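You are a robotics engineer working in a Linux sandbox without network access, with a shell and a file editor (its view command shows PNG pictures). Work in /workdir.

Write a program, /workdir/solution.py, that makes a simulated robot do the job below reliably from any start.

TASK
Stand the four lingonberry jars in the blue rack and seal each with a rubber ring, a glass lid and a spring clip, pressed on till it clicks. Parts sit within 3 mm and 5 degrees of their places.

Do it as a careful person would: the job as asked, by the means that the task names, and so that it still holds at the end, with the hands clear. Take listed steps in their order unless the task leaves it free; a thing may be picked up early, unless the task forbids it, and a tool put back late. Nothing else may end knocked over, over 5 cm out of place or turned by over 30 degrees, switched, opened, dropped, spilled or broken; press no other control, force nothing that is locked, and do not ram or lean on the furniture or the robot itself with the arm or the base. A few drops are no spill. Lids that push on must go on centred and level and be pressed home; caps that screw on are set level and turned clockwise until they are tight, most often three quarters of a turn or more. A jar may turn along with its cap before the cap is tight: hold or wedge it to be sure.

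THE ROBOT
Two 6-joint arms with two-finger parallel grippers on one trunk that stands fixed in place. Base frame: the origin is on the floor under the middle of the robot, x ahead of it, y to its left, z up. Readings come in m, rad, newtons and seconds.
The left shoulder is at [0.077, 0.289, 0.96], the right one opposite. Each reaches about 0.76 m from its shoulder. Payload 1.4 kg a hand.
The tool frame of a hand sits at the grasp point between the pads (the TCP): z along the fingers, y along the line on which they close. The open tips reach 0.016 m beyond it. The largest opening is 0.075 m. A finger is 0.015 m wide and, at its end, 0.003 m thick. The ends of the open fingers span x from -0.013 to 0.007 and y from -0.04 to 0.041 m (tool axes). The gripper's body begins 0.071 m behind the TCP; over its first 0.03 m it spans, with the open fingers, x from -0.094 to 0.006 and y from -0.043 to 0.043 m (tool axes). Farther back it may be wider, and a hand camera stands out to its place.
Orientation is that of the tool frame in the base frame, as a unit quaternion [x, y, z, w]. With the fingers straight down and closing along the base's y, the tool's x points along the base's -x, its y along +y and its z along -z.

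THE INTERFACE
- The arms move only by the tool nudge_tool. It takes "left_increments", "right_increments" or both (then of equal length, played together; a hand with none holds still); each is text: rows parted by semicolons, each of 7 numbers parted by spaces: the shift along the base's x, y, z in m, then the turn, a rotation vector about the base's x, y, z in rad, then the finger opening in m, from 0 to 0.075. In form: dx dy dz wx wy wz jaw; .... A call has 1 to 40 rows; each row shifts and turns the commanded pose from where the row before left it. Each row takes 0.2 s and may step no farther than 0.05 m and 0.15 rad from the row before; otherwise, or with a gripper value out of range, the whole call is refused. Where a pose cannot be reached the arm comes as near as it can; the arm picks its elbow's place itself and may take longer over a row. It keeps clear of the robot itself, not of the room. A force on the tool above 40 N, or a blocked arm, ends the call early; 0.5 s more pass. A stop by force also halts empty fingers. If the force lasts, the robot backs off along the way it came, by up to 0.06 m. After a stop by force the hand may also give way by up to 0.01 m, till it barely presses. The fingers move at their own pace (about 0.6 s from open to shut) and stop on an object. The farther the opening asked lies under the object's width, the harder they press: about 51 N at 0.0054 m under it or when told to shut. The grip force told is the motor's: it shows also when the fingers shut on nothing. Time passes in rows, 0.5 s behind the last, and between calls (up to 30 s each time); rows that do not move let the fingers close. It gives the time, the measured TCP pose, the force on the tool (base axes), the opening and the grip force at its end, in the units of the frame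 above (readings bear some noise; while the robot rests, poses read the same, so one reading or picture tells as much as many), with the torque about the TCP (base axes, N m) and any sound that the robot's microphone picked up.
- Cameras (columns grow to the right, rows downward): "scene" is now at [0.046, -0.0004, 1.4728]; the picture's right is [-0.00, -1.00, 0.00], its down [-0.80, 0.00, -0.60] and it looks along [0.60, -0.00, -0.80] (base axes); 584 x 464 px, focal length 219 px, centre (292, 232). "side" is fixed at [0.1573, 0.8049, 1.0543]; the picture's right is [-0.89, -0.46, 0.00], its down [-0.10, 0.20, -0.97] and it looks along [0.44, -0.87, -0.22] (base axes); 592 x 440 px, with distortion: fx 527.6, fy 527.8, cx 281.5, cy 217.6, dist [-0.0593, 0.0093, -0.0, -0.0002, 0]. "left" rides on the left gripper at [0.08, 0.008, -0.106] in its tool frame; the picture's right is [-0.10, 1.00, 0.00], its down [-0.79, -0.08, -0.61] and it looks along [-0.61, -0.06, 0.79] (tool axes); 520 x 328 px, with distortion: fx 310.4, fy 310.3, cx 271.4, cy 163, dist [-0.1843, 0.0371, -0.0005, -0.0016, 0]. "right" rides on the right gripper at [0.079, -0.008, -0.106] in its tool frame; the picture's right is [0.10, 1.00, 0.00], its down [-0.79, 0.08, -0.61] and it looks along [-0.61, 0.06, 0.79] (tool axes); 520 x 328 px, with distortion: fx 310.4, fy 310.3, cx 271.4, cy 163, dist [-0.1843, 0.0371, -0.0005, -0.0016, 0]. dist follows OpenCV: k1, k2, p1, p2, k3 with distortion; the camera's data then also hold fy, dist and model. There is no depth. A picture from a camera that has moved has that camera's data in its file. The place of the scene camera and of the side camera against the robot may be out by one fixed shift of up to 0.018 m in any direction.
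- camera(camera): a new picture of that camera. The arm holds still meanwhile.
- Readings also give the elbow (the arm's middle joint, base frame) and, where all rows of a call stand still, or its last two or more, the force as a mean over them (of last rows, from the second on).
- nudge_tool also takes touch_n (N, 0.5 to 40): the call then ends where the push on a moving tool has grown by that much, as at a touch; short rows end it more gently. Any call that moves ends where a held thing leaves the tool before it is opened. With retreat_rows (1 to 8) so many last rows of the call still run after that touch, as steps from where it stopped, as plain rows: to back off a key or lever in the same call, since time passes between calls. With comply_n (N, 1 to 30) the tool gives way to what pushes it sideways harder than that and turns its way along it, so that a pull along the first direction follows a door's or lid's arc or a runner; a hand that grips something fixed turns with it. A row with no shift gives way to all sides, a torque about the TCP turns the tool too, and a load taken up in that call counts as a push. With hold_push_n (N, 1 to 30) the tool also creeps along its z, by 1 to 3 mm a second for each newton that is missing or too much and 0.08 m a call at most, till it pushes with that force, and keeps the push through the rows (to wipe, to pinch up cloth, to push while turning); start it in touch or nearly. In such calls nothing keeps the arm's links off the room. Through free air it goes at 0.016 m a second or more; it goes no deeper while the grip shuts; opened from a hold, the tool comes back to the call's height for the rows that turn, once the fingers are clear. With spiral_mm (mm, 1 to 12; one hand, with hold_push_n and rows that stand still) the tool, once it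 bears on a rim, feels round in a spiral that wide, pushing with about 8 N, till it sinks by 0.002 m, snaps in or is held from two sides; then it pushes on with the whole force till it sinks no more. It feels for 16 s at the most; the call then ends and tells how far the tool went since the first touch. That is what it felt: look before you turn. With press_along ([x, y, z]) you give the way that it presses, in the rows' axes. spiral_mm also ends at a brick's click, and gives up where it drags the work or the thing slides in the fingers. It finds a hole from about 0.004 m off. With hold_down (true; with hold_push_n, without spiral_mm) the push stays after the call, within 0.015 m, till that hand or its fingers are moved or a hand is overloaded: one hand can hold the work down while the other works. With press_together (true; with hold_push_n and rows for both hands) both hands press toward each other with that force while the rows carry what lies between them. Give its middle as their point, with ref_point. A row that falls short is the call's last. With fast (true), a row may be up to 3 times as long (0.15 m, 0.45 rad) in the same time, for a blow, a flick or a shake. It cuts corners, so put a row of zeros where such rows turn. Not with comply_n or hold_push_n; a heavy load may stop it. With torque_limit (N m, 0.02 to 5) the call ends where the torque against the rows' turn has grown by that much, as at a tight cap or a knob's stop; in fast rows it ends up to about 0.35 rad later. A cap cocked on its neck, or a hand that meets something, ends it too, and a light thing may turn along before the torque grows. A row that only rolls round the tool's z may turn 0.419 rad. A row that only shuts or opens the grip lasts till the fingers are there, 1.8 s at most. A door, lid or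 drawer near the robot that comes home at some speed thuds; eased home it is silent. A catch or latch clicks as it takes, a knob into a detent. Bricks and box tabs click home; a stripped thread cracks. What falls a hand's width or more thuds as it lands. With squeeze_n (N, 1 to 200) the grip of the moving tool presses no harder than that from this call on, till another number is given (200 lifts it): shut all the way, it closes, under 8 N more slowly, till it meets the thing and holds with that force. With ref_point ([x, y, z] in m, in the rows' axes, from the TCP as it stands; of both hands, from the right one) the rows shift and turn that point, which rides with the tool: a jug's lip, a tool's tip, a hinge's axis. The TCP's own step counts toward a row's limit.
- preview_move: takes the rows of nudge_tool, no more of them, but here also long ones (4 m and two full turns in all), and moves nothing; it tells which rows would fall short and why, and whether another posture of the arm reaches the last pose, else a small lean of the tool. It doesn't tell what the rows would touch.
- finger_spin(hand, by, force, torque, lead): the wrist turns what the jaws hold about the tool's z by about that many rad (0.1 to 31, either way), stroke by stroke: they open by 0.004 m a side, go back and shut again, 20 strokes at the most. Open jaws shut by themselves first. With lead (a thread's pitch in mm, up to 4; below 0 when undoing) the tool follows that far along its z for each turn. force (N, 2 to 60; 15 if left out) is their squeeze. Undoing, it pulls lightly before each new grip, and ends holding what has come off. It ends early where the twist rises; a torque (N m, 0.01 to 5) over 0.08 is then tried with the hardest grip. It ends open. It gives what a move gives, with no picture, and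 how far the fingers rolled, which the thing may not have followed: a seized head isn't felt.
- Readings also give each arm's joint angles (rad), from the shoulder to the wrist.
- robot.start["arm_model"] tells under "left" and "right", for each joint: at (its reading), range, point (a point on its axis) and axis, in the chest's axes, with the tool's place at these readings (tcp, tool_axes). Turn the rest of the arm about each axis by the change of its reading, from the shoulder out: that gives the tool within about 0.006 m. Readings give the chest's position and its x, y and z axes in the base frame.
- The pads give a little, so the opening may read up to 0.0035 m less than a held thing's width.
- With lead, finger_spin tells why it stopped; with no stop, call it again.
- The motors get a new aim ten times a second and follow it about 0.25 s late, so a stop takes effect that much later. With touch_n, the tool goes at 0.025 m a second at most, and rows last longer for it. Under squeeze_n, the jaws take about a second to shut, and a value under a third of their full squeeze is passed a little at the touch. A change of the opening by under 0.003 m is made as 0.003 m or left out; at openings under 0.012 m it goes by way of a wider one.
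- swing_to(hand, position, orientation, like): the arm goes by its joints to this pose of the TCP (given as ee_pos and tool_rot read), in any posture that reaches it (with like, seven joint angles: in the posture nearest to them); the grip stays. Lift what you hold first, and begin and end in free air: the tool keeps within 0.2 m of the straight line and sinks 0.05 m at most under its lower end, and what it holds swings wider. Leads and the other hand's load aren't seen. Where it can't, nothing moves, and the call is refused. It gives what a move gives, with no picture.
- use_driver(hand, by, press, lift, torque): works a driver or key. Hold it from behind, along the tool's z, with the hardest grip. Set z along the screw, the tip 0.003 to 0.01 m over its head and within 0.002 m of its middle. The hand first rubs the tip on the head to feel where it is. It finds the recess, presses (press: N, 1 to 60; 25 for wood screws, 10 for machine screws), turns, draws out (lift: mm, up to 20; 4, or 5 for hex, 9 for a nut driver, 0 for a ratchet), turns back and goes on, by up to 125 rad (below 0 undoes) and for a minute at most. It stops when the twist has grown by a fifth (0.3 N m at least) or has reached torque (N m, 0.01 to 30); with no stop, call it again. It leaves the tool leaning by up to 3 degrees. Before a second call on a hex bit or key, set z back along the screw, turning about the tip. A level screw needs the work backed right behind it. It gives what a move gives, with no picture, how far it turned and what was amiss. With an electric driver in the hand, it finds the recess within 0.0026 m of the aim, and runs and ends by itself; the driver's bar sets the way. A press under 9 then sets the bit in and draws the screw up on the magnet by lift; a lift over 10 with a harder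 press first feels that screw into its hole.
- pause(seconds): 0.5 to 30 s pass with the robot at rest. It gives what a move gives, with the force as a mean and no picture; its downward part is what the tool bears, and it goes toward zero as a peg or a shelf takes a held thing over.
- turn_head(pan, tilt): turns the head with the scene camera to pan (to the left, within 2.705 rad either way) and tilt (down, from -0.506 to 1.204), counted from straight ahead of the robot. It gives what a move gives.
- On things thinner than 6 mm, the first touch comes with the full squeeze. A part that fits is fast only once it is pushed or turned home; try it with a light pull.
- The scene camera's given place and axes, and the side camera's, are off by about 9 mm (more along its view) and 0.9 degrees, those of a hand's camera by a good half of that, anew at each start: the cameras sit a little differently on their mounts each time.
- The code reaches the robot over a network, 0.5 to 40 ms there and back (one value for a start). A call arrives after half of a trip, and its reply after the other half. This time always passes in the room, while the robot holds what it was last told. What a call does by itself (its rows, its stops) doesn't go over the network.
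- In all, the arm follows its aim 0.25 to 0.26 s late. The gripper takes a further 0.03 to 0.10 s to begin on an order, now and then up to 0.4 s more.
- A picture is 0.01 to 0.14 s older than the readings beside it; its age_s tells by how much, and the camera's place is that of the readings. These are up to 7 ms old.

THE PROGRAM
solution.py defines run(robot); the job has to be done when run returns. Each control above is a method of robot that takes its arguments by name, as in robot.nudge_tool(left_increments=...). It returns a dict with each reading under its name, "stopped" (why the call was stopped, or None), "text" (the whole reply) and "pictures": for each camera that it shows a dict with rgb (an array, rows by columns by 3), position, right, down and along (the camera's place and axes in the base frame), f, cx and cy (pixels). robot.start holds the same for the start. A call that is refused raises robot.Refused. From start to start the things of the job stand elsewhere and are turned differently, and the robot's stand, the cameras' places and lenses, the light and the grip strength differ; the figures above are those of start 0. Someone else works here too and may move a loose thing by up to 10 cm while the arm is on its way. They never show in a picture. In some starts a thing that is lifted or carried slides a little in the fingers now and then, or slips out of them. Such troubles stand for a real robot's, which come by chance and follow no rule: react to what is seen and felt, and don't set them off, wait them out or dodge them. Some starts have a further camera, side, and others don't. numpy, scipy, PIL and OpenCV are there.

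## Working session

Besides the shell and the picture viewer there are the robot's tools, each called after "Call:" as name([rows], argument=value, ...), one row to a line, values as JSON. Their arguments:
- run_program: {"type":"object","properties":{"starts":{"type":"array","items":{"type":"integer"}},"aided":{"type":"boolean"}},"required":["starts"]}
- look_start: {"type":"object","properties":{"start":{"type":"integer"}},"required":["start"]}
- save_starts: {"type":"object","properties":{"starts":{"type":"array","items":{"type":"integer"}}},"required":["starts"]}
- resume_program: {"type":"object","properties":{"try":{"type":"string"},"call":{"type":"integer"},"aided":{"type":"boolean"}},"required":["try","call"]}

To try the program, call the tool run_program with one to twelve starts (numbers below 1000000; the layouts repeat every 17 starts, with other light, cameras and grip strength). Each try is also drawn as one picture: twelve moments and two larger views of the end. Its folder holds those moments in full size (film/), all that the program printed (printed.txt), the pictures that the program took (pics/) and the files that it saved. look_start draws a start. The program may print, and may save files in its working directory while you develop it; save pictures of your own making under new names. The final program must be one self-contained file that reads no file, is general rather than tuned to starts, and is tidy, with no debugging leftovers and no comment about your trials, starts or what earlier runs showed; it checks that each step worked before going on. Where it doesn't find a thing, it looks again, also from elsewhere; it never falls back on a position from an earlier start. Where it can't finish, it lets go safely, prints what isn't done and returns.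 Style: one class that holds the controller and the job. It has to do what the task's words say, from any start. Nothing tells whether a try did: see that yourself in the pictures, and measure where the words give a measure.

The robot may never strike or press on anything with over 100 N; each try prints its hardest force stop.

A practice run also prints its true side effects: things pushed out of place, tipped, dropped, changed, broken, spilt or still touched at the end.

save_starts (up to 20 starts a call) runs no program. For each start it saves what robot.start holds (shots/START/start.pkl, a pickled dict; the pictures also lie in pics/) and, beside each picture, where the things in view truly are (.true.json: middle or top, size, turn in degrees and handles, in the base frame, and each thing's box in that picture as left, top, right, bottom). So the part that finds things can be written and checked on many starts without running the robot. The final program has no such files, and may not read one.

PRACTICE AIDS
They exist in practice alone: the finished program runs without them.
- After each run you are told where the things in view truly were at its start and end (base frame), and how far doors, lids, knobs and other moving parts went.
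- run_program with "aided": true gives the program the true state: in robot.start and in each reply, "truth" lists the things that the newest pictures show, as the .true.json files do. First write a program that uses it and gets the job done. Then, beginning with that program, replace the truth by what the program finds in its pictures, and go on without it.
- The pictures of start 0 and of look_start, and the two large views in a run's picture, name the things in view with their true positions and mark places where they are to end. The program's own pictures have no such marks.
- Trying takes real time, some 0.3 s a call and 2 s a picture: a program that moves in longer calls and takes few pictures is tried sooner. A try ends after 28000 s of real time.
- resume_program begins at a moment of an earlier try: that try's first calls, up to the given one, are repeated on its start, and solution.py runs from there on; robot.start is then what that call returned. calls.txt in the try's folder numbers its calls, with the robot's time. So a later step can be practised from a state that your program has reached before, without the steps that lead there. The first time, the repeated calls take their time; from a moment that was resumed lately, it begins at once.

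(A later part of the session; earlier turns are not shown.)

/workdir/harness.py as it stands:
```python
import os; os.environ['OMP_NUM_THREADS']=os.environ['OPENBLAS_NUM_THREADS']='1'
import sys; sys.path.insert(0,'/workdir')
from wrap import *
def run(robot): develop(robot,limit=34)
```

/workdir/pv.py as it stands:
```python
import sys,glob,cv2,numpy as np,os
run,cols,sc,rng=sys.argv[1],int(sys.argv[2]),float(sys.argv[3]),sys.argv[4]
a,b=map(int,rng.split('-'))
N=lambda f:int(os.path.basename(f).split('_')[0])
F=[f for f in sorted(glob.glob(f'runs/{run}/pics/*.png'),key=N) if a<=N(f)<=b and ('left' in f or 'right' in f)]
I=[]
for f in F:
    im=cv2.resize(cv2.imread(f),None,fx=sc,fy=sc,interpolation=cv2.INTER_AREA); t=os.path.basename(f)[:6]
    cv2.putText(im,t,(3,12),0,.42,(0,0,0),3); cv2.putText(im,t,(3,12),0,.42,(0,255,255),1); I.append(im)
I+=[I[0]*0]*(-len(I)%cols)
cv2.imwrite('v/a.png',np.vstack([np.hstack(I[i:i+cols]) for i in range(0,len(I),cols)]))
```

View /workdir/v/a.png

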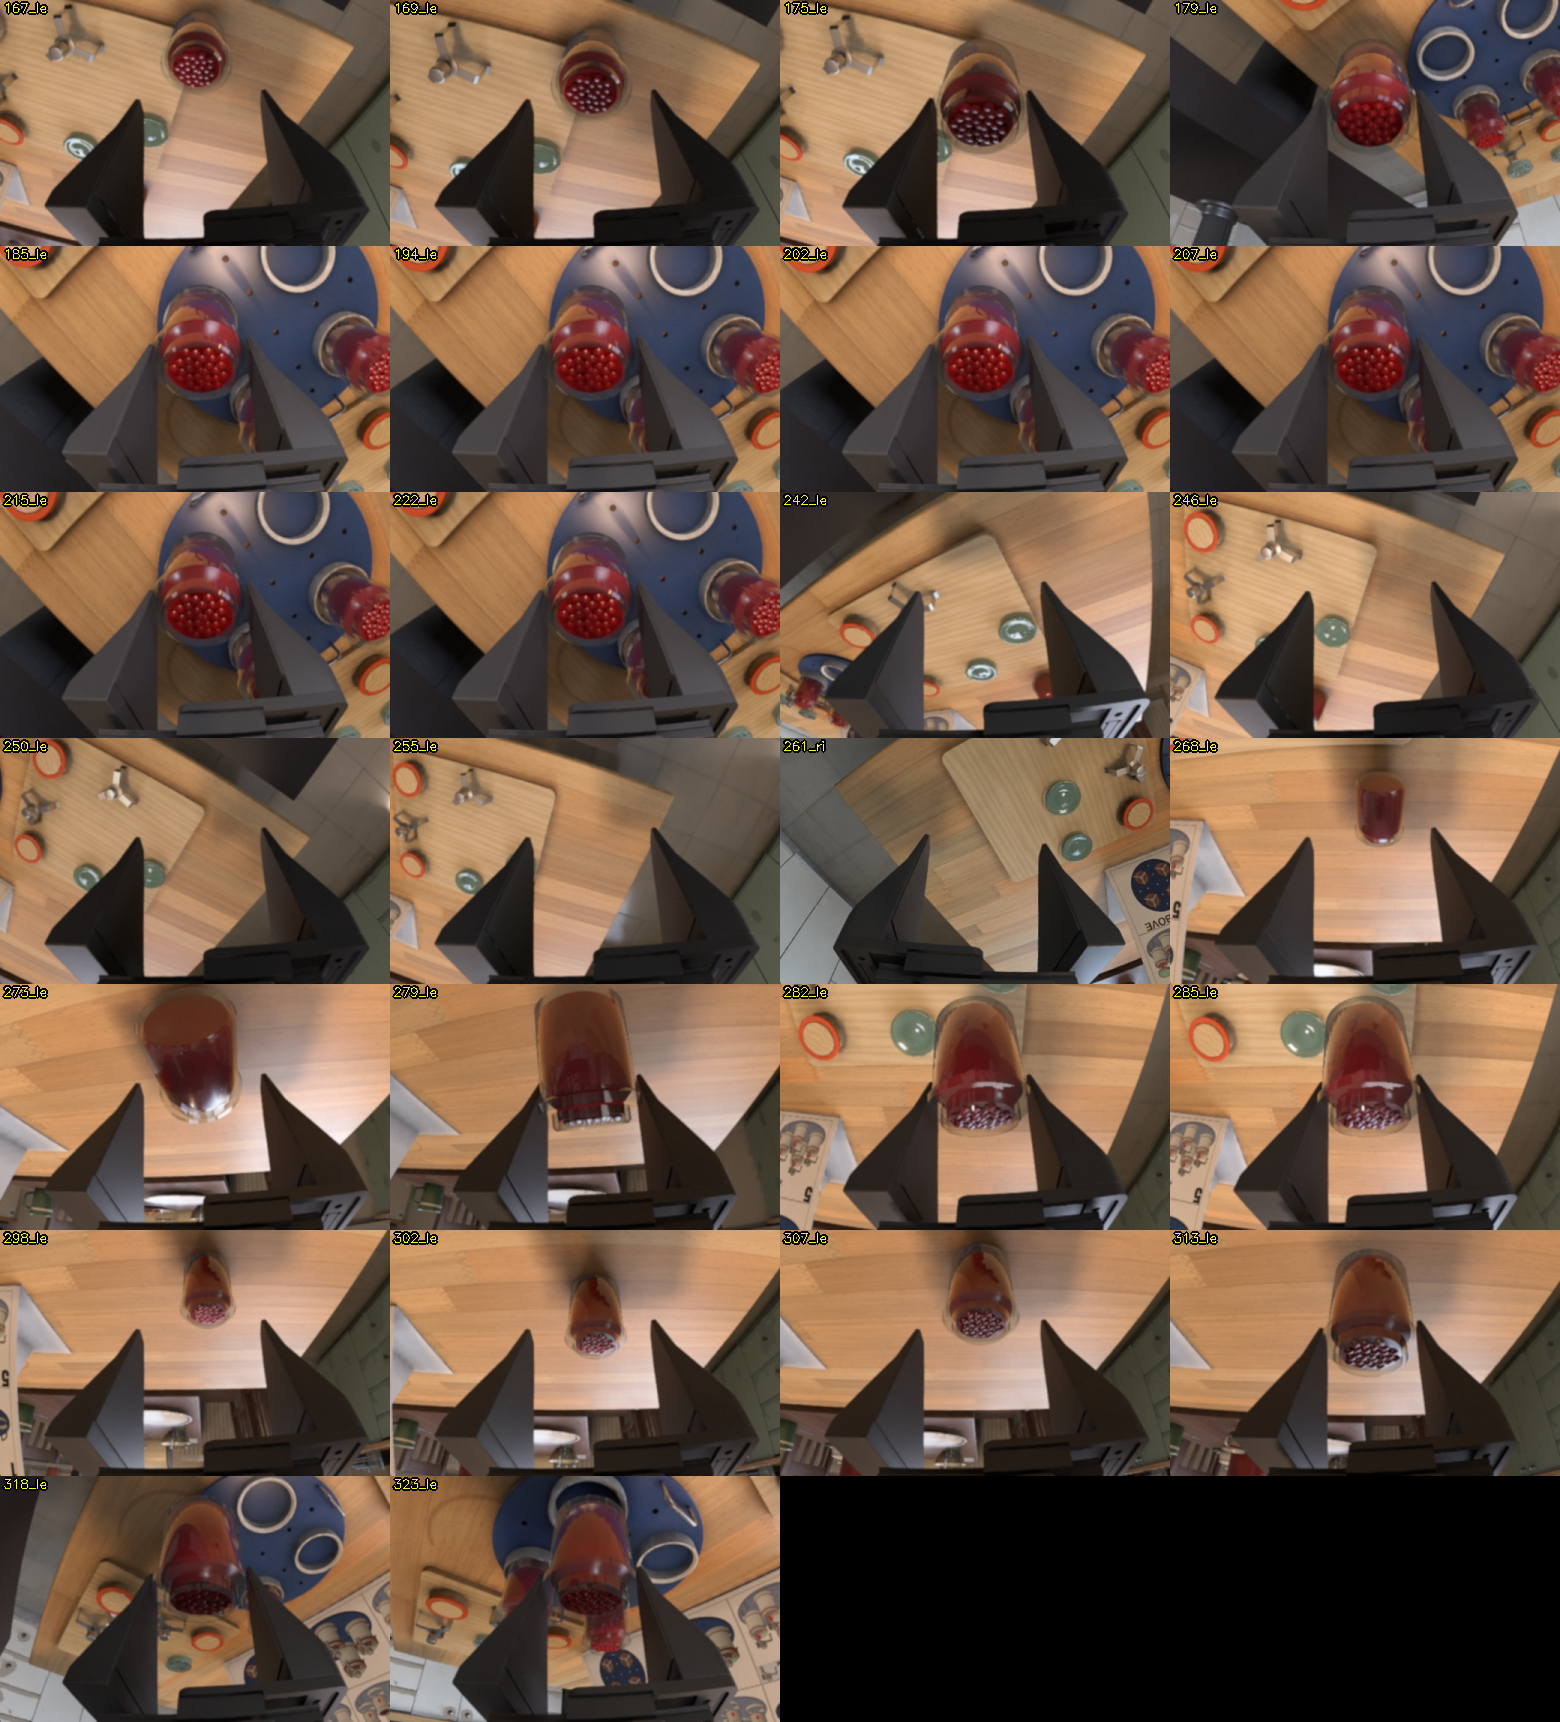

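```bash
cd /workdir; cat wrap.py rs.sh lg.sh | cut -c1-220
```

```text
"""development wrapper: logs calls, views and truth"""
import pickle, time, os, traceback, numpy as np, job
from job import *
cv2.setNumThreads(1)
np.set_printoptions(precision=4,suppress=True,linewidth=190)
class Rec:
    def __init__(s,robot): s._r=robot; s.start=robot.start; s.Refused=robot.Refused; s.n=0; s.note(robot.start)
    def note(s,r):
        if r.get('truth'): s.now=r['truth']
    def __getattr__(s,name):
        if name=='now': return []
        f=getattr(s._r,name)
        def g(**k):
            r=f(**k); s.n+=1; s.note(r); return r
        return g
KIND={'lingonberry jar':'jar','rubber ring':'ring','glass lid':'lid','spring clip':'clip','preserving rack':'rack'}
STATE=('arms','rack','things','wells','pucks','rack_sightings')
def mm(v): return '('+' '.join(f'{x*1e3:.1f}' for x in v)+')'
def tl(f): return f'{angle_between(UP,f[:,2])/DEG:.1f}'
def centre(t):
    c=np.array(t['centre'],float)
    if KIND.get(t['name'])=='clip': y=t['yaw']*DEG; c[:2]-=.0063*np.array([-np.sin(y),np.cos(y)])
    return c
class Dev(Preserver):
    def __init__(s,robot,ck=None):
        s.out=open('out.txt','w'); s.views=[]; s.tag=''; s.t0=time.time(); s.step=0
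        if ck is None: super().__init__(Rec(robot))
        else:
            d=pickle.load(open(ck,'rb')); d['step']-=1; s.robot=Rec(robot); s.reading=robot.start; s.heard=''; s.stage=None; s.vacated=[]; s.unseen=np.zeros(SPOTS.shape[:2]); s.surveys=0; s.robot.n=d.pop('n'); s.step=d.p
    def say(s,*a): print(f"[{s.robot.n} {s.reading['time_s']:.0f}s]",*a,file=s.out,flush=True)
    def report(s,t): s.say('TROUBLE' if 'sealed' not in str(t) else 'ok',t)
    def ck(s): 
        os.makedirs('ck',exist_ok=True); d={k:v for k,v in vars(s).items() if k not in('out','views','tag','t0','robot','reading','heard','prepare')}; d['n']=s.robot.n; pickle.dump(d,open(f'ck/{s.robot.n}.pkl','wb'))
    def picture(s,arm):
        v=super().picture(arm); v.arm=arm.name; v.tag=s.tag; v.truth=s.robot.now; v.call=s.robot.n
        w=changed(v,rgb=v.rgb.astype(np.uint8),mount=arm.mount,step=s.step,snap=pickle.dumps(dict(load=arm.load,rack=s.rack,wells=s.wells,things=s.things,well=getattr(s,'cur',None),arms=[changed(a,blank=None) for a in s.
        s.views.append(w); return v
    def send(s,arm,*a,**k):
        ok=super().send(arm,*a,**k)
        odd=[l for l in s.reading['text'].split('\n') if not l.startswith(('left_','right_','time','chest','head','left joints','right joints','truth','stops so far'))]
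        if odd: s.say('  !',arm.name,[o[:110] for o in odd])
        return ok
    def true(s,kind,p):
        T=[t for t in s.robot.now if KIND.get(t['name'])==kind]
        return min(T,key=lambda t:np.linalg.norm(centre(t)-p)) if T else None
    def survey(s):
        t=s.tag; s.tag='search'; super().survey(); s.tag=t; s.say(' survey',{k:sum(t.kind==k for t in s.things) for k in PARTS})
    def fit_all(s,level,kind): s.tag='search'; super().fit_all(level,kind)
    def next_move(s,kind,wells):
        s.step+=1; s.ck(); t=time.process_time(); m=super().next_move(kind,wells); s.say(f'=== step {s.step} {kind} known {len(s.loose(kind))} plan {time.process_time()-t:.1f}s',m and f'{m.arm.name} {m.thing.position.rou
        if m: s.cur=m.well
        s.tag='take'
        if s.step>s.limit: raise KeyboardInterrupt
        return m
    def sight_again(s,arm,view,thing,r):
        ok=super().sight_again(arm,view,thing,r); t=s.true(thing.kind,thing.position); s.say(' seen' if ok else ' NOT SEEN',thing.position.round(4),'tilt',tl(thing.frame),f'score {thing.score:.2f}',t and (t['centre'],t['
    def aim_again(s,arm,t):
        s.tag='over'; r=super().aim_again(arm,t); s.say(' again',None if r is None else mm(r)); return r
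    def reach_in(s,arm,p):
        try: super().reach_in(arm,p)
        finally: s.say(' in err',mm(s.pose(arm)[0]-p)); s.tag='held'
    def pinch_lightly(s,arm):
        super().pinch_lightly(arm); s.say(' pinch',arm.jaw,s.reading[arm.name+'_grasp_force'])
    def see_load(s,arm,view,*a):
        p=arm.load.position.copy(); f=super().see_load(arm,view,*a); l=arm.load
        s.say(' load',mm(l.position),'d',mm(f.position-p),f'pitch {np.arctan2(-f.frame[0,2],-f.frame[2,2])/DEG:.1f} roll {f.frame[1,2]/DEG:.1f} score {f.score:.2f}/{f.known:.2f} w {s.opening(arm):.4f}'); return f
    def sight_jar(s,arm,view,well):
        f=super().sight_jar(arm,view,well); s.say(' jar',f and (mm(f.position-s.seat(well,'jar')),round(float(f.score),2))); return f
    def sight_rack(s,arm,view,*a):
        f=super().sight_rack(arm,view,*a); s.say(' rack',f and (mm(f.position-s.rack.position),round(float(f.fit),2),f.seen)); return f
    def put(s,arm,well): s.tag='put'; return super().put(arm,well)
    def let_go(s,arm,o):
        super().let_go(arm,o); s.tag='inspect'
    def press(s,arm):
        z=s.pose(arm)[0].copy(); n=s.robot.n; e=z-arm.aim[0]; r=super().press(arm); s.say(' press',s.heard,'steps',s.robot.n-n-1,'before',mm(e),'moved',mm(s.pose(arm)[0]-z)); return r
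    def centre(s,*a): s.say(' PINCH'); s.tag='pinch'; return super().centre(*a)
    def lower(s,arm,po,fr,seat):
        r=super().lower(arm,po,fr,seat); p,f=s.pose(arm); s.say(' lower',r,'load off seat',mm(p+f@arm.load.position-seat)); s.tag='put'; return r
    def set_down(s,arm,po,fr):
        t=arm.load.thing; n=s.robot.n; super().set_down(arm,po,fr); s.say(' SET DOWN',t.kind,t.position.round(3),'tilt',tl(t.frame),'lean',f'{angle_between(-UP,fr[:,2])/DEG:.0f}','calls',s.robot.n-n)
    def free_place(s,m):
        t=time.process_time(); r=super().free_place(m); s.say(' free place',r,len(s.vacated),f'{time.process_time()-t:.1f}s'); return r
    def find_seat(s,*a): r=super().find_seat(*a); s.tag='hover'; return r
    def loosen(s,m): s.tag='take'; super().loosen(m); s.tag='take'
    def examine(s,arm,view,well,thing):
        r=super().examine(arm,view,well,thing); t=s.true(thing.kind,thing.position); j=s.true('jar',s.seat(well,'jar')+UP*.03)
        s.say(' EXAMINE',thing.kind,r,'tilt',tl(thing.frame),f'{thing.score:.2f}',mm(thing.position-s.seat(well,thing.kind)),'truth',t and (t['centre'][2],t['tilt'],j and mm((centre(t)-centre(j))[:2])))
        if s.cheat and t and thing.kind in('ring','lid') and t['tilt']>2:
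            thing.frame=tilt_to(unit(UP+.18*unit(flat(centre(t)-centre(j))))); return 'crooked'
        return r
    def save(s):
        pickle.dump(dict(views=s.views,arms=s.arms,rack=s.rack,things=s.things,sightings=s.rack_sightings),open('views.pkl','wb')); s.say('real',round(time.time()-s.t0))
def develop(robot,ck=None,limit=40,cheat=False,cls=Dev):
    b=cls(robot,ck); b.limit=limit; b.cheat=cheat
    try:
        if ck: b.prepare=lambda:None
        b.attempt(b.work); b.finish()
    except KeyboardInterrupt: b.say('LIMIT')
    except Exception: b.say(traceback.format_exc())
    finally: b.say('stacks',[len(w.stack) for w in b.wells]); b.save()
#!/bin/bash
# rs.sh run call limit [run call limit ...] : resume harness, checkpoint chosen by the start number
D="{"; while [ $# -gt 0 ]; do D="$D'${1##*start}':('/workdir/runs/$1/ck/$2.pkl',$3),"; shift 3; done; D="$D}"
sed "s#develop(robot,limit=34)#develop(robot,*$D[os.getcwd().split('start')[-1]])#" harness.py > solution.py
#!/bin/bash
# lg.sh run : brief log
grep -E "===|TROUBLE|EXAMINE|NOT SEEN|PINCH|stacks|real|Error|LIMIT|  !|lower False|press" runs/$1/out.txt | grep -v "left the tool\|heard: snap'\]" | sed -e 's/EXAMINE//; s/known /k/; s/plan [0-9.]*s //; s/=== step/#/' 
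```

View /workdir/runs/090_start4005/film.png

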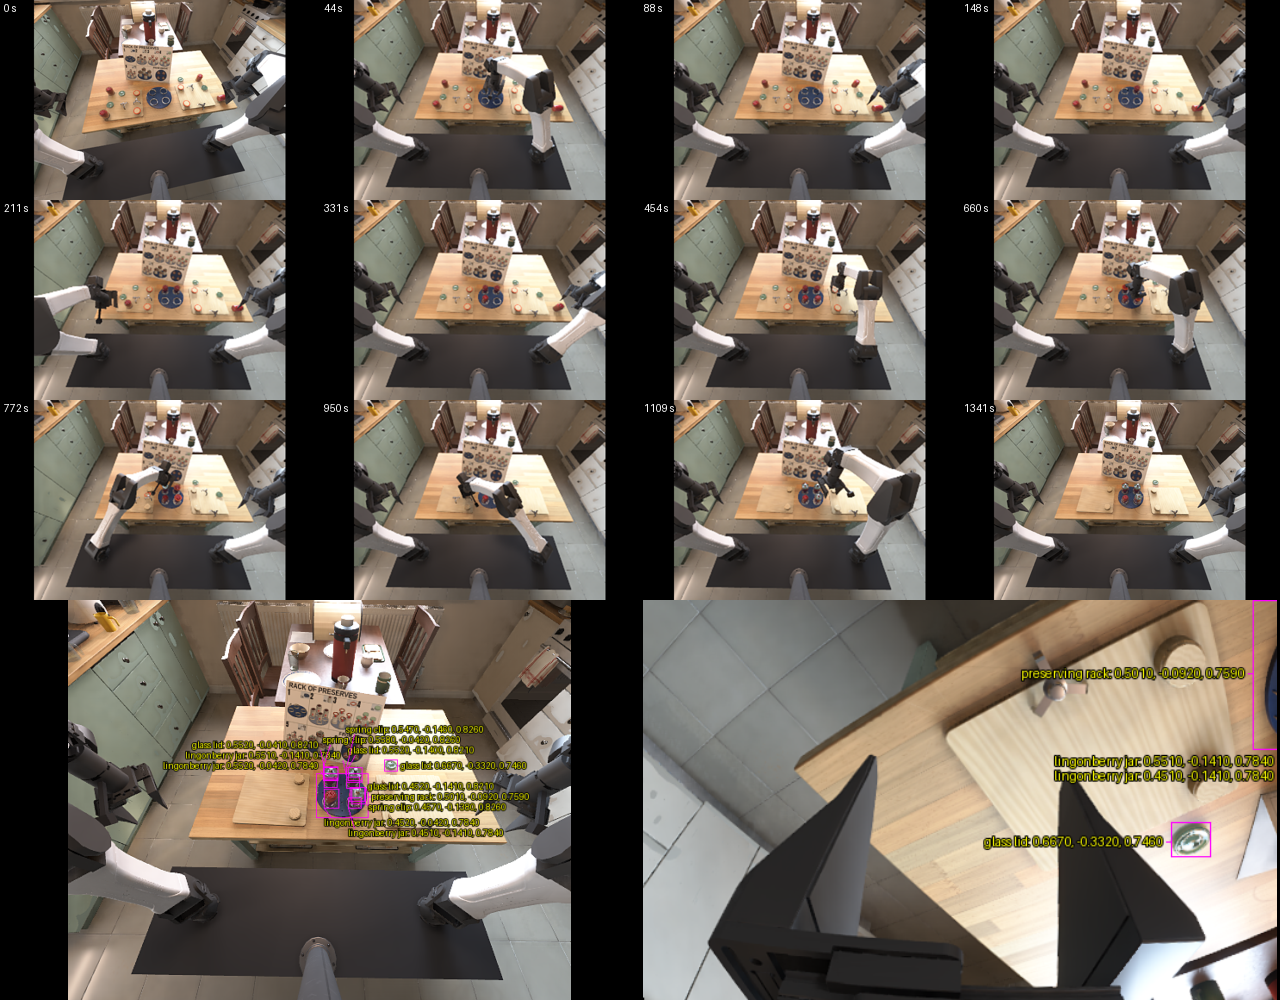

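```bash
cd /workdir && cat rp.py | cut -c1-250; ls runs/090_start4005/pics | grep png | sort -n | tr '\n' ' ' | sed 's/.png//g'; awk '$2>400 && $2<800 && $4=="camera" {printf "%s:%s ", $1,$2}' runs/090_start4005/calls.txt
```

```text
"""offline replay of an unaided try from its pictures: rp.py RUN"""
import sys,glob,json,os; os.environ['OMP_NUM_THREADS']=os.environ['OPENBLAS_NUM_THREADS']='1'
sys.path.insert(0,'/workdir')
from wrap import *
from scipy.spatial.transform import Rotation as Ro
MOUNT={'left':(np.array([.08,.008,-.106]),np.array([[-.10,1,0],[-.79,-.08,-.61],[-.61,-.06,.79]]).T),'right':(np.array([.079,-.008,-.106]),np.array([[.10,1,0],[-.79,.08,-.61],[-.61,.06,.79]]).T)}
def pic(f):
    d=json.load(open(f[:-4]+'.json')); d['rgb']=cv2.imread(f)[...,::-1]; return d
class Fake:
    class Refused(Exception): pass
    def __init__(s,run,start):
        s.F=[f for f in sorted(glob.glob(f'/workdir/runs/{run}/pics/*.png')) if not os.path.basename(f).startswith('000')]
        s.start=pickle.load(open(f'/workdir/shots/{start}/start.pkl','rb')); s.r=dict(s.start,text='time',stopped=None); s.mount={}; s.cmd={}; s.b=None
        for n in('left','right'):
            p,f=np.array(s.start[n+'_ee_pos']),from_quaternion(s.start[n+'_tool_rot']); v=make_view(s.start['pictures'][n]); s.mount[n]=(v.origin-p)@f,f.T@v.axes; s.cmd[n]=p,f
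    def put(s,n,p,f): s.r[n+'_ee_pos']=list(p); s.r[n+'_tool_rot']=list(Ro.from_matrix(f).as_quat())
    def turn_head(s,**k): return s.r
    def nudge_tool(s,**k):
        n='left' if 'left_increments' in k else 'right'; p,f=s.cmd[n]
        for row in k[n+'_increments'].split(';'):
            x=np.array(row.split(),float); p,f=p+x[:3],turn(x[3:6])@f
        s.cmd[n]=p,f; arm=s.b.arms[n=='right']; s.put(n,*forward(arm.side,inverse(arm.side,p,f)[0]-arm.bias))
        s.r[n+'_gripper_width']=x[6] if x[6]>0 else np.mean(PARTS[s.b.stage].widths); s.r[n+'_grasp_force']=3; s.r['text']='heard: snap' if s.b.stage=='clip' and arm.load else 'time'
        return s.r
    def camera(s,camera):
        if not s.F: raise KeyboardInterrupt
        f=s.F.pop(0); s.name=os.path.basename(f)[:3]; s.r['time_s']=int(s.name)
        if camera not in f: s.b.say('DIVERGED',f); raise KeyboardInterrupt
        d=pic(f)
        if camera!='scene':
            v=make_view(d); u,_,w=np.linalg.svd(v.axes@s.mount[camera][1].T); fr=u@w; p=v.origin-fr@s.mount[camera][0]
            off=np.linalg.norm(p-s.r[camera+'_ee_pos'])
            if off>.025: s.b.say('  off path',s.name,round(off,3))
            s.put(camera,p,fr)
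        return dict(s.r,pictures={camera:d})
if __name__=='__main__':
    run=sys.argv[1]; R=Fake(run,int(run.split('start')[1])); os.chdir(f'/workdir/runs/{run}')
    class D(Dev):
        def __init__(s,r,ck): super().__init__(r,ck); R.b=s
    develop(R,cls=D)
000_left 000_right 000_scene 000_side 007_scene 013_left 017_left 022_left 027_left 034_right 039_right 044_right 048_right 053_right 061_left 066_left 073_right 078_right 083_right 090_right 096_right 101_right 107_right 116_right 123_left 129_left 136_left 141_left 148_left 158_left 163_left 167_left 171_left 176_left 180_left 185_left 191_left 196_left 201_left 210_left 217_right 222_right 229_right 231_right 250_right 252_right 257_right 262_right 266_right 276_right 280_right 299_right 304_right 320_right 324_right 345_right 347_right 352_right 357_right 361_right 369_right 374_right 396_right 400_right 413_right 416_right 421_right 425_right 429_right 439_right 443_right 459_right 462_right 467_right 471_right 475_right 484_right 489_right 499_right 505_left 519_left 523_left 527_left 531_left 535_left 540_left 544_left 548_left 550_left 556_left 560_left 564_left 573_left 577_left 581_left 587_left 591_left 595_left 606_left 612_right 614_right 619_right 623_right 628_right 637_right 641_right 643_right 649_right 653_right 658_right 673_right 677_right 682_right 689_right 693_right 697_right 704_right 719_right 725_left 729_left 736_left 740_left 744_left 756_left 760_left 764_left 768_left 774_right 780_left 787_right 791_right 795_right 799_right 803_right 807_right 813_left 819_right 826_left 832_right 836_right 840_right 844_right 850_left 856_right 860_right 864_right 869_right 873_right 877_right 883_left 889_right 893_right 899_left 905_right 910_right 914_right 918_right 922_right 926_right 930_right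 934_right 261:402.4 265:408.2 280:431.1 284:436.8 304:466.3 306:469.9 311:475.7 315:481.4 319:486.2 327:497.7 331:505.2 352:532.9 356:538.3 369:559.1 371:562.6 376:568.5 380:574.4 384:579.2 393:593.0 397:599.6 413:622.1 415:625.5 420:631.4 424:636.7 428:641.5 437:655.8 441:662.9 451:678.4 457:691.9 470:712.7 474:716.1 478:719.4 482:725.5 486:728.5 490:732.4 494:735.5 498:743.6 500:746.8 506:755.2 510:761.3 514:766.2 522:777.1 526:783.8 530:788.6 536:797.2 
```

Call:
save_starts(starts=[4005,4006,4011,4004])

```text
shots/4005: start.pkl, pics/000_scene.true.json, pics/000_right.true.json, pics/000_left.true.json, pics/000_side.true.json
shots/4006: start.pkl, pics/000_scene.true.json, pics/000_right.true.json, pics/000_left.true.json, pics/000_side.true.json
shots/4011: start.pkl, pics/000_scene.true.json, pics/000_right.true.json, pics/000_left.true.json, pics/000_side.true.json
shots/4004: start.pkl, pics/000_scene.true.json, pics/000_right.true.json, pics/000_left.true.json, pics/000_side.true.json
```

```bash
cd /workdir && sed -i "s#s.F=\[f for f in sorted(glob.glob(f'/workdir/runs/{run}/pics/\*.png'))#s.F=[f for f in sorted(glob.glob(f'/workdir/runs/{run}/pics/*.png'),key=lambda f:int(os.path.basename(f).split('_')[0]))#; s#s.name=os.path.basename(f)\[:3\]#s.name=os.path.basename(f).split('_')[0]#" rp.py && python3 pv.py 090_start4005 5 0.6 421-564
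```

```text
(no output)
```

View /workdir/v/a.png

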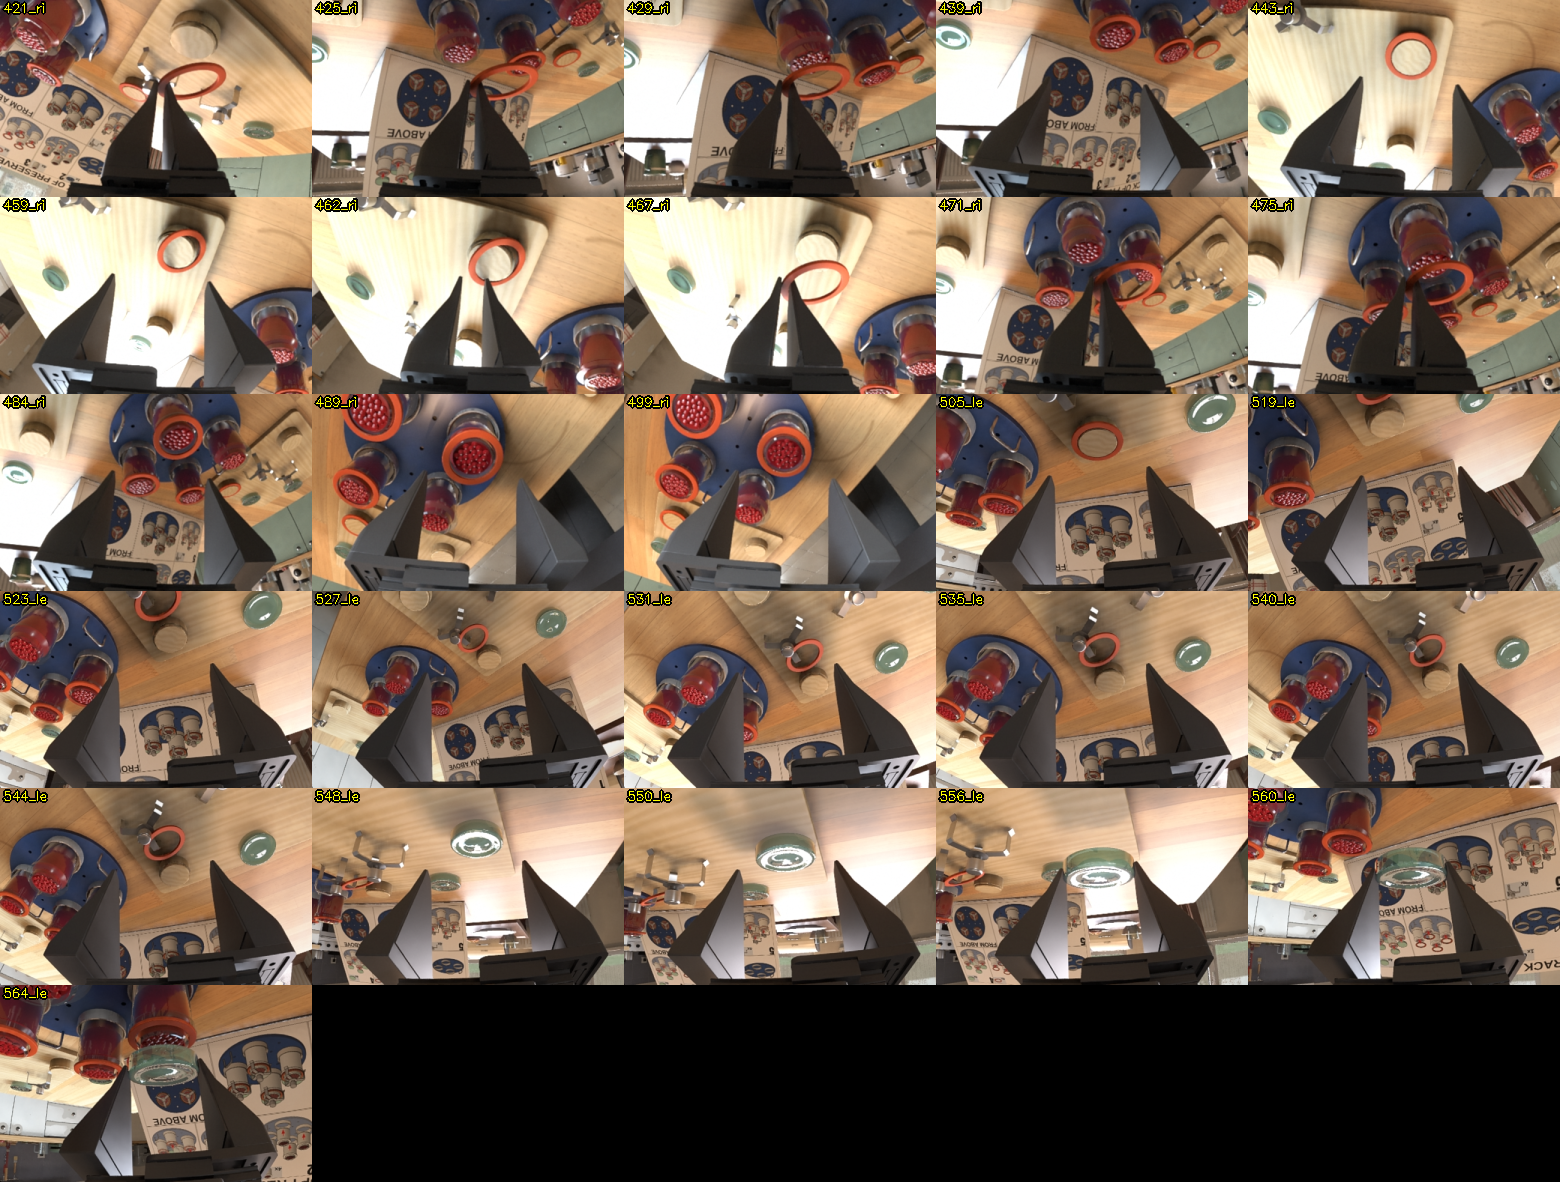

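```bash
cd /workdir && (timeout 500 python3 rp.py 090_start4005 > /tmp/rp5.txt 2>&1 & timeout 500 python3 rp.py 090_start4006 > /tmp/rp6.txt 2>&1; wait); tail -3 /tmp/rp5.txt /tmp/rp6.txt; echo; grep -n "" runs/090_start4006/out.txt | awk -F'[ s]' '{print}' | sed -n '/ 16[0-9]s\]/,/ 255s\]/p' | cut -c1-200 | head -70; tail -3 runs/090_start4005/out.txt | cut -c1-200
```

```text
[0 0s] stacks [0, 0, 0, 0]
[0 0s] real 0tail: option used in invalid context -- 3
```

```bash
cd /workdir && cat src/d_plan.py
```

```text
    # ------------------------------------------------------------ planning

    def pose_cost(self, arm, position, frame, obstacles, opening):
        """How awkward a tool pose is: near the arm's limits, near other things, or near the card behind the rack."""
        slack = min(self.slack(arm, position, frame), self.slack(arm, position + UP * 0.035, frame))
        if slack < 0:
            return np.inf
        cramp = max(0.02 - self.room(arm, position, frame, obstacles, opening), 0)
        tips = position + np.vstack([points[5:8] for points in finger_points(opening)]) @ frame.T
        body = position + HAND @ frame.T
        behind = np.max(body[:, 0] - 0.2 * (body[:, 2] - TABLE)) - max(self.rack.position[0] + 0.14, position[0] + 0.03)
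        return (2 * max(1 - slack / 0.2, 0) ** 2 + (cramp / 0.01) ** 2 + 100 * max(cramp - 0.018, 0) / 0.01
                + (max(TABLE - 0.004 - tips[:, 2].min(), 0) / 0.002) ** 2 + (max(behind, 0) / 0.03) ** 2)

    def best_yaw(self, arm, place, pose_at, obstacles, opening, dislike=lambda yaw: 0):
        """The least cost of the pose `pose_at(yaw)` near this place, and its yaw."""
        best = (np.inf, 0.0)
        if apart(place, shoulder(arm.side)) < 0.72:
            for offset in sorted(np.arange(-120, 121, 15) * DEG, key=abs):
                yaw = bearing(arm.side, place) + offset
                cost = 0.5 * offset ** 2 + dislike(yaw)
                if cost < best[0]:
                    best = min(best, (cost + self.pose_cost(arm, *pose_at(yaw), obstacles, opening), yaw))
        return best

    def take_pose(self, thing, yaw, lean, side):
        """The grasp on a part. A ring that is stuck on its peg is taken as it will hang once it has been loosened."""
        position, frame = thing.position, thing.frame
        if is_stuck(thing):
            position, frame = hanging(peg_of(thing), -side * across(yaw))
        return grasp_pose(PARTS[thing.kind].tips, position, frame[:, 2], yaw, lean, side)

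    def take_options(self, arm, thing):
        """For each way to hold a part, the cost and the yaw of the best grasp. Yaws already tried cost more."""
        if is_lying(thing):
            return [(self.lying_grasp(arm, thing)[0], 0.0)] * len(LEANS)

        def dislike(yaw, side):
            cost = sum(max(np.cos(2 * (yaw - old)), 0) for old in thing.tried)
            if side and not is_level(thing.frame) and not is_stuck(thing):
                below_top = 1 + side * across(yaw) @ unit(flat(thing.frame[:, 2]))
                cost += 8 * below_top ** 2 + 100 * (below_top > 0.55)
            return cost

        obstacles = self.obstacles(thing, *self.beneath(thing))
        return [self.best_yaw(arm, thing.position, lambda yaw: self.take_pose(thing, yaw, lean, side), obstacles,
                              PARTS[thing.kind].approach, lambda yaw: dislike(yaw, side))
                for side, lean in product(PARTS[thing.kind].sides, LEANS)]

    def beneath(self, thing):
        return [other for other in self.fitted() if apart(other.position, thing.position) < 0.03]

    def in_the_way(self, kind, well):
        return [thing for thing in self.loose(kind) if apart(middle_of(thing), self.seat(well, kind)) < 0.06]

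    def put_options(self, arm, kind, well):
        part, seat = PARTS[kind], self.seat(well, kind)
        obstacles = self.obstacles(*well.stack, *self.in_the_way(kind, well))
        return [self.best_yaw(arm, seat, lambda yaw: grasp_pose(part.tips, seat, UP, yaw, lean, side), obstacles,
                              part.approach)
                for side, lean in product(part.sides, LEANS)]

    def best_move(self, arm, thing, well, takes, puts):
        blocked = any(other is not thing for other in self.in_the_way(thing.kind, well))
        moves = [Record(arm=arm, thing=thing, well=well, yaw=take[1], lean=lean, side=side,
                        cost=min(take[0] + put[0] + ((lean - 8 * DEG) / (20 * DEG)) ** 2 + 1e4 * blocked, 1e4))
                 for take, put, (side, lean) in zip(takes, puts, product(PARTS[thing.kind].sides, LEANS))]
        return min(moves, key=lambda move: move.cost)

    def next_move(self, kind, wells):
        """Shares the loose parts of a kind out among these wells, and gives the move that should come first."""
        things = sorted(self.loose(kind), key=lambda thing: 0.05 * len(thing.tried) - thing.score
                        - self.on_rack(thing.position))[:len(wells)]
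        puts = [[self.put_options(arm, kind, well) for arm in self.arms] for well in wells]
        moves = []
        for thing in things:
            takes = [self.take_options(arm, thing) for arm in self.arms]
            moves.append([min((self.best_move(arm, thing, well, *options)
                               for arm, *options in zip(self.arms, takes, put)), key=lambda move: move.cost)
                          for well, put in zip(wells, puts)])
        shares = [[row[i] for row, i in zip(moves, order)] for order in permutations(range(len(wells)), len(things))]
        share = min(shares, key=lambda share: sum(move.cost for move in share))
        return min((move for move in share if move.cost < AWKWARD), default=None,
                   key=lambda move: 2 * move.arm.parked + 0.3 * move.cost + 0.4 * len(move.thing.tried)
                   + 5 * is_lying(move.thing) - 8 * apart(self.seat(move.well, kind), shoulder(move.arm.side)))

    def lying_grasp(self, arm, jar):
        """The cost and the pose of the best grasp across the flange of a jar that lies on its side. As the jar swings
        up, the flange creeps toward the fingertips and the jar's foot, so it is taken as deep as the table allows."""
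        axis, obstacles, best = jar.frame[:, 2], self.obstacles(jar), (np.inf, None)
        options = [((lean / (25 * DEG)) ** 2 + (roll / (15 * DEG)) ** 2 + (skew / (8 * DEG)) ** 2,
                    turn(axis * roll) @ hand_frame(np.arctan2(axis[1], axis[0]) + way + skew, lean))
                   for way in (0, np.pi) for skew in np.array([-16, -8, 0, 8, 16]) * DEG
                   for lean in np.arange(-30, 46, 7.5) * DEG for roll in np.arange(-30, 31, 6) * DEG]
        for cost, frame in sorted(options, key=lambda option: option[0]):
            if cost < best[0]:
                position = top_of(jar) - flat(axis) * 0.004 - frame @ PIVOT
                lowest = tips_height(position, frame) - abs(frame[2, 1]) * OPEN / 2
                shallow = max(top_of(jar)[2] - 0.026 - lowest, 0) / -frame[2, 2]
                pose = position - frame[:, 2] * shallow, frame
                cost += (shallow / 0.005) ** 2 + self.pose_cost(arm, *pose, obstacles, OPEN)
                best = min(best, (cost, pose), key=lambda option: option[0])
        return best

    def free_place(self, arm):
        """The cost, place and yaw for standing the load on the table within easy reach. The table is known to be even
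        where a jar or a lid has stood level; other places may lie across a board's edge, and cost more."""
        origin, obstacles = middle_of(arm.load.thing), self.obstacles()
        nearer = [origin + turn(UP * bearing(arm.side, origin)) @ (-back, aside, 0)
                  for back, aside in product(np.arange(0, 0.25, 0.04), (-0.08, -0.04, 0, 0.04, 0.08))]
        options = [(np.inf, None, 0.0)]
        for place, doubt in [(place, 0) for place in [origin] + self.vacated] + [
                (place, 3 + 5 * apart(place, origin)) for place in nearer
                if min(origin[0], 0.38) <= place[0] <= origin[0] and abs(place[1]) <= max(abs(origin[1]), 0.45)]:
            if np.all(np.linalg.norm(obstacles[:, :2] - place[:2], axis=1) - obstacles[:, 2] > 0.04):
                place = flat(place) + UP * BOARD
                cost, yaw = self.put_cost(arm, place, obstacles)
                too_far = max(apart(place, shoulder(arm.side)) - 0.5, 0)
                options.append((cost + doubt + (too_far / 0.05) ** 2, place, yaw))
        return min(options, key=lambda option: option[0])

    def pinch_pose(self, arms, place, tips, along, obstacles):
        """The best arm and pose for a pinch across something round, as nearly as may be along this direction."""
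        options = []
        for arm, lean in product(arms, LEANS):
            cost, yaw = self.best_yaw(arm, place, lambda yaw: grasp_pose(tips, place, UP, yaw, lean), obstacles, OPEN,
                                      lambda yaw: 8 * (1 - (across(yaw) @ along) ** 2))
            options.append((cost + (lean / (20 * DEG)) ** 2 + arm.parked, arm, *grasp_pose(tips, place, UP, yaw, lean)))
        cost, arm, position, frame = min(options, key=lambda option: option[0])
        if cost > AWKWARD:
            raise RuntimeError("there is no good way to pinch the ring")
        return arm, position, frame

    def put_pose(self, arm, seat, yaw):
        """The tool pose that holds the load level on this seat."""
        frame = turn(UP * yaw) @ FINGERS_DOWN @ tilt_to(-arm.load.frame[:, 2]).T
        return seat - frame @ arm.load.position, frame

    def put_cost(self, arm, seat, obstacles):
        """The least cost of holding the load level on this seat, and the yaw for it."""
        opening = PARTS[arm.load.thing.kind].approach
        return self.best_yaw(arm, seat, lambda yaw: self.put_pose(arm, seat, yaw), obstacles, opening)

    def meeting(self, arm, other):
        """The best way to pass a lid to the other hand, which takes it from the far side with its fingers crosswise:
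        the pose that holds it up, its own pose as the other hand has it, and that hand's grasp in this frame."""
        held, held_frame = self.put_pose(arm, np.zeros(3), 0)
        grasps = [grasp_pose(PARTS["lid"].tips, np.zeros(3), UP, yaw * DEG, lean * DEG)
                  for yaw, lean in product((-90, 90), (10, 25))]
        options = []
        for x, way, slope, roll in product((0.36, 0.44), range(60, 121, 15), (90, 105), range(0, 360, 15)):
            place = np.array([x, 0, 1.0])
            frame = turn(UP * way * DEG * arm.side) @ turn(Y * slope * DEG) @ turn(UP * roll * DEG)
            offer = place + frame @ held, frame @ held_frame
            place, frame = place + frame[:, 2] * BODY["lid"][:, 2].max(), frame * (1, -1, -1)
            for grasp, hand in grasps if self.slack(arm, *offer) > 0 else ():
                slacks = [self.slack(other, place + frame @ (grasp + UP * off), frame @ hand) for off in (0, 0.06)]
                options.append(Record(offer=offer, place=place, frame=frame, grasp=grasp, hand=hand,
                                      slack=min(slacks + [self.slack(arm, *offer)])))
        return max(options, key=lambda option: option.slack, default=None)
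```

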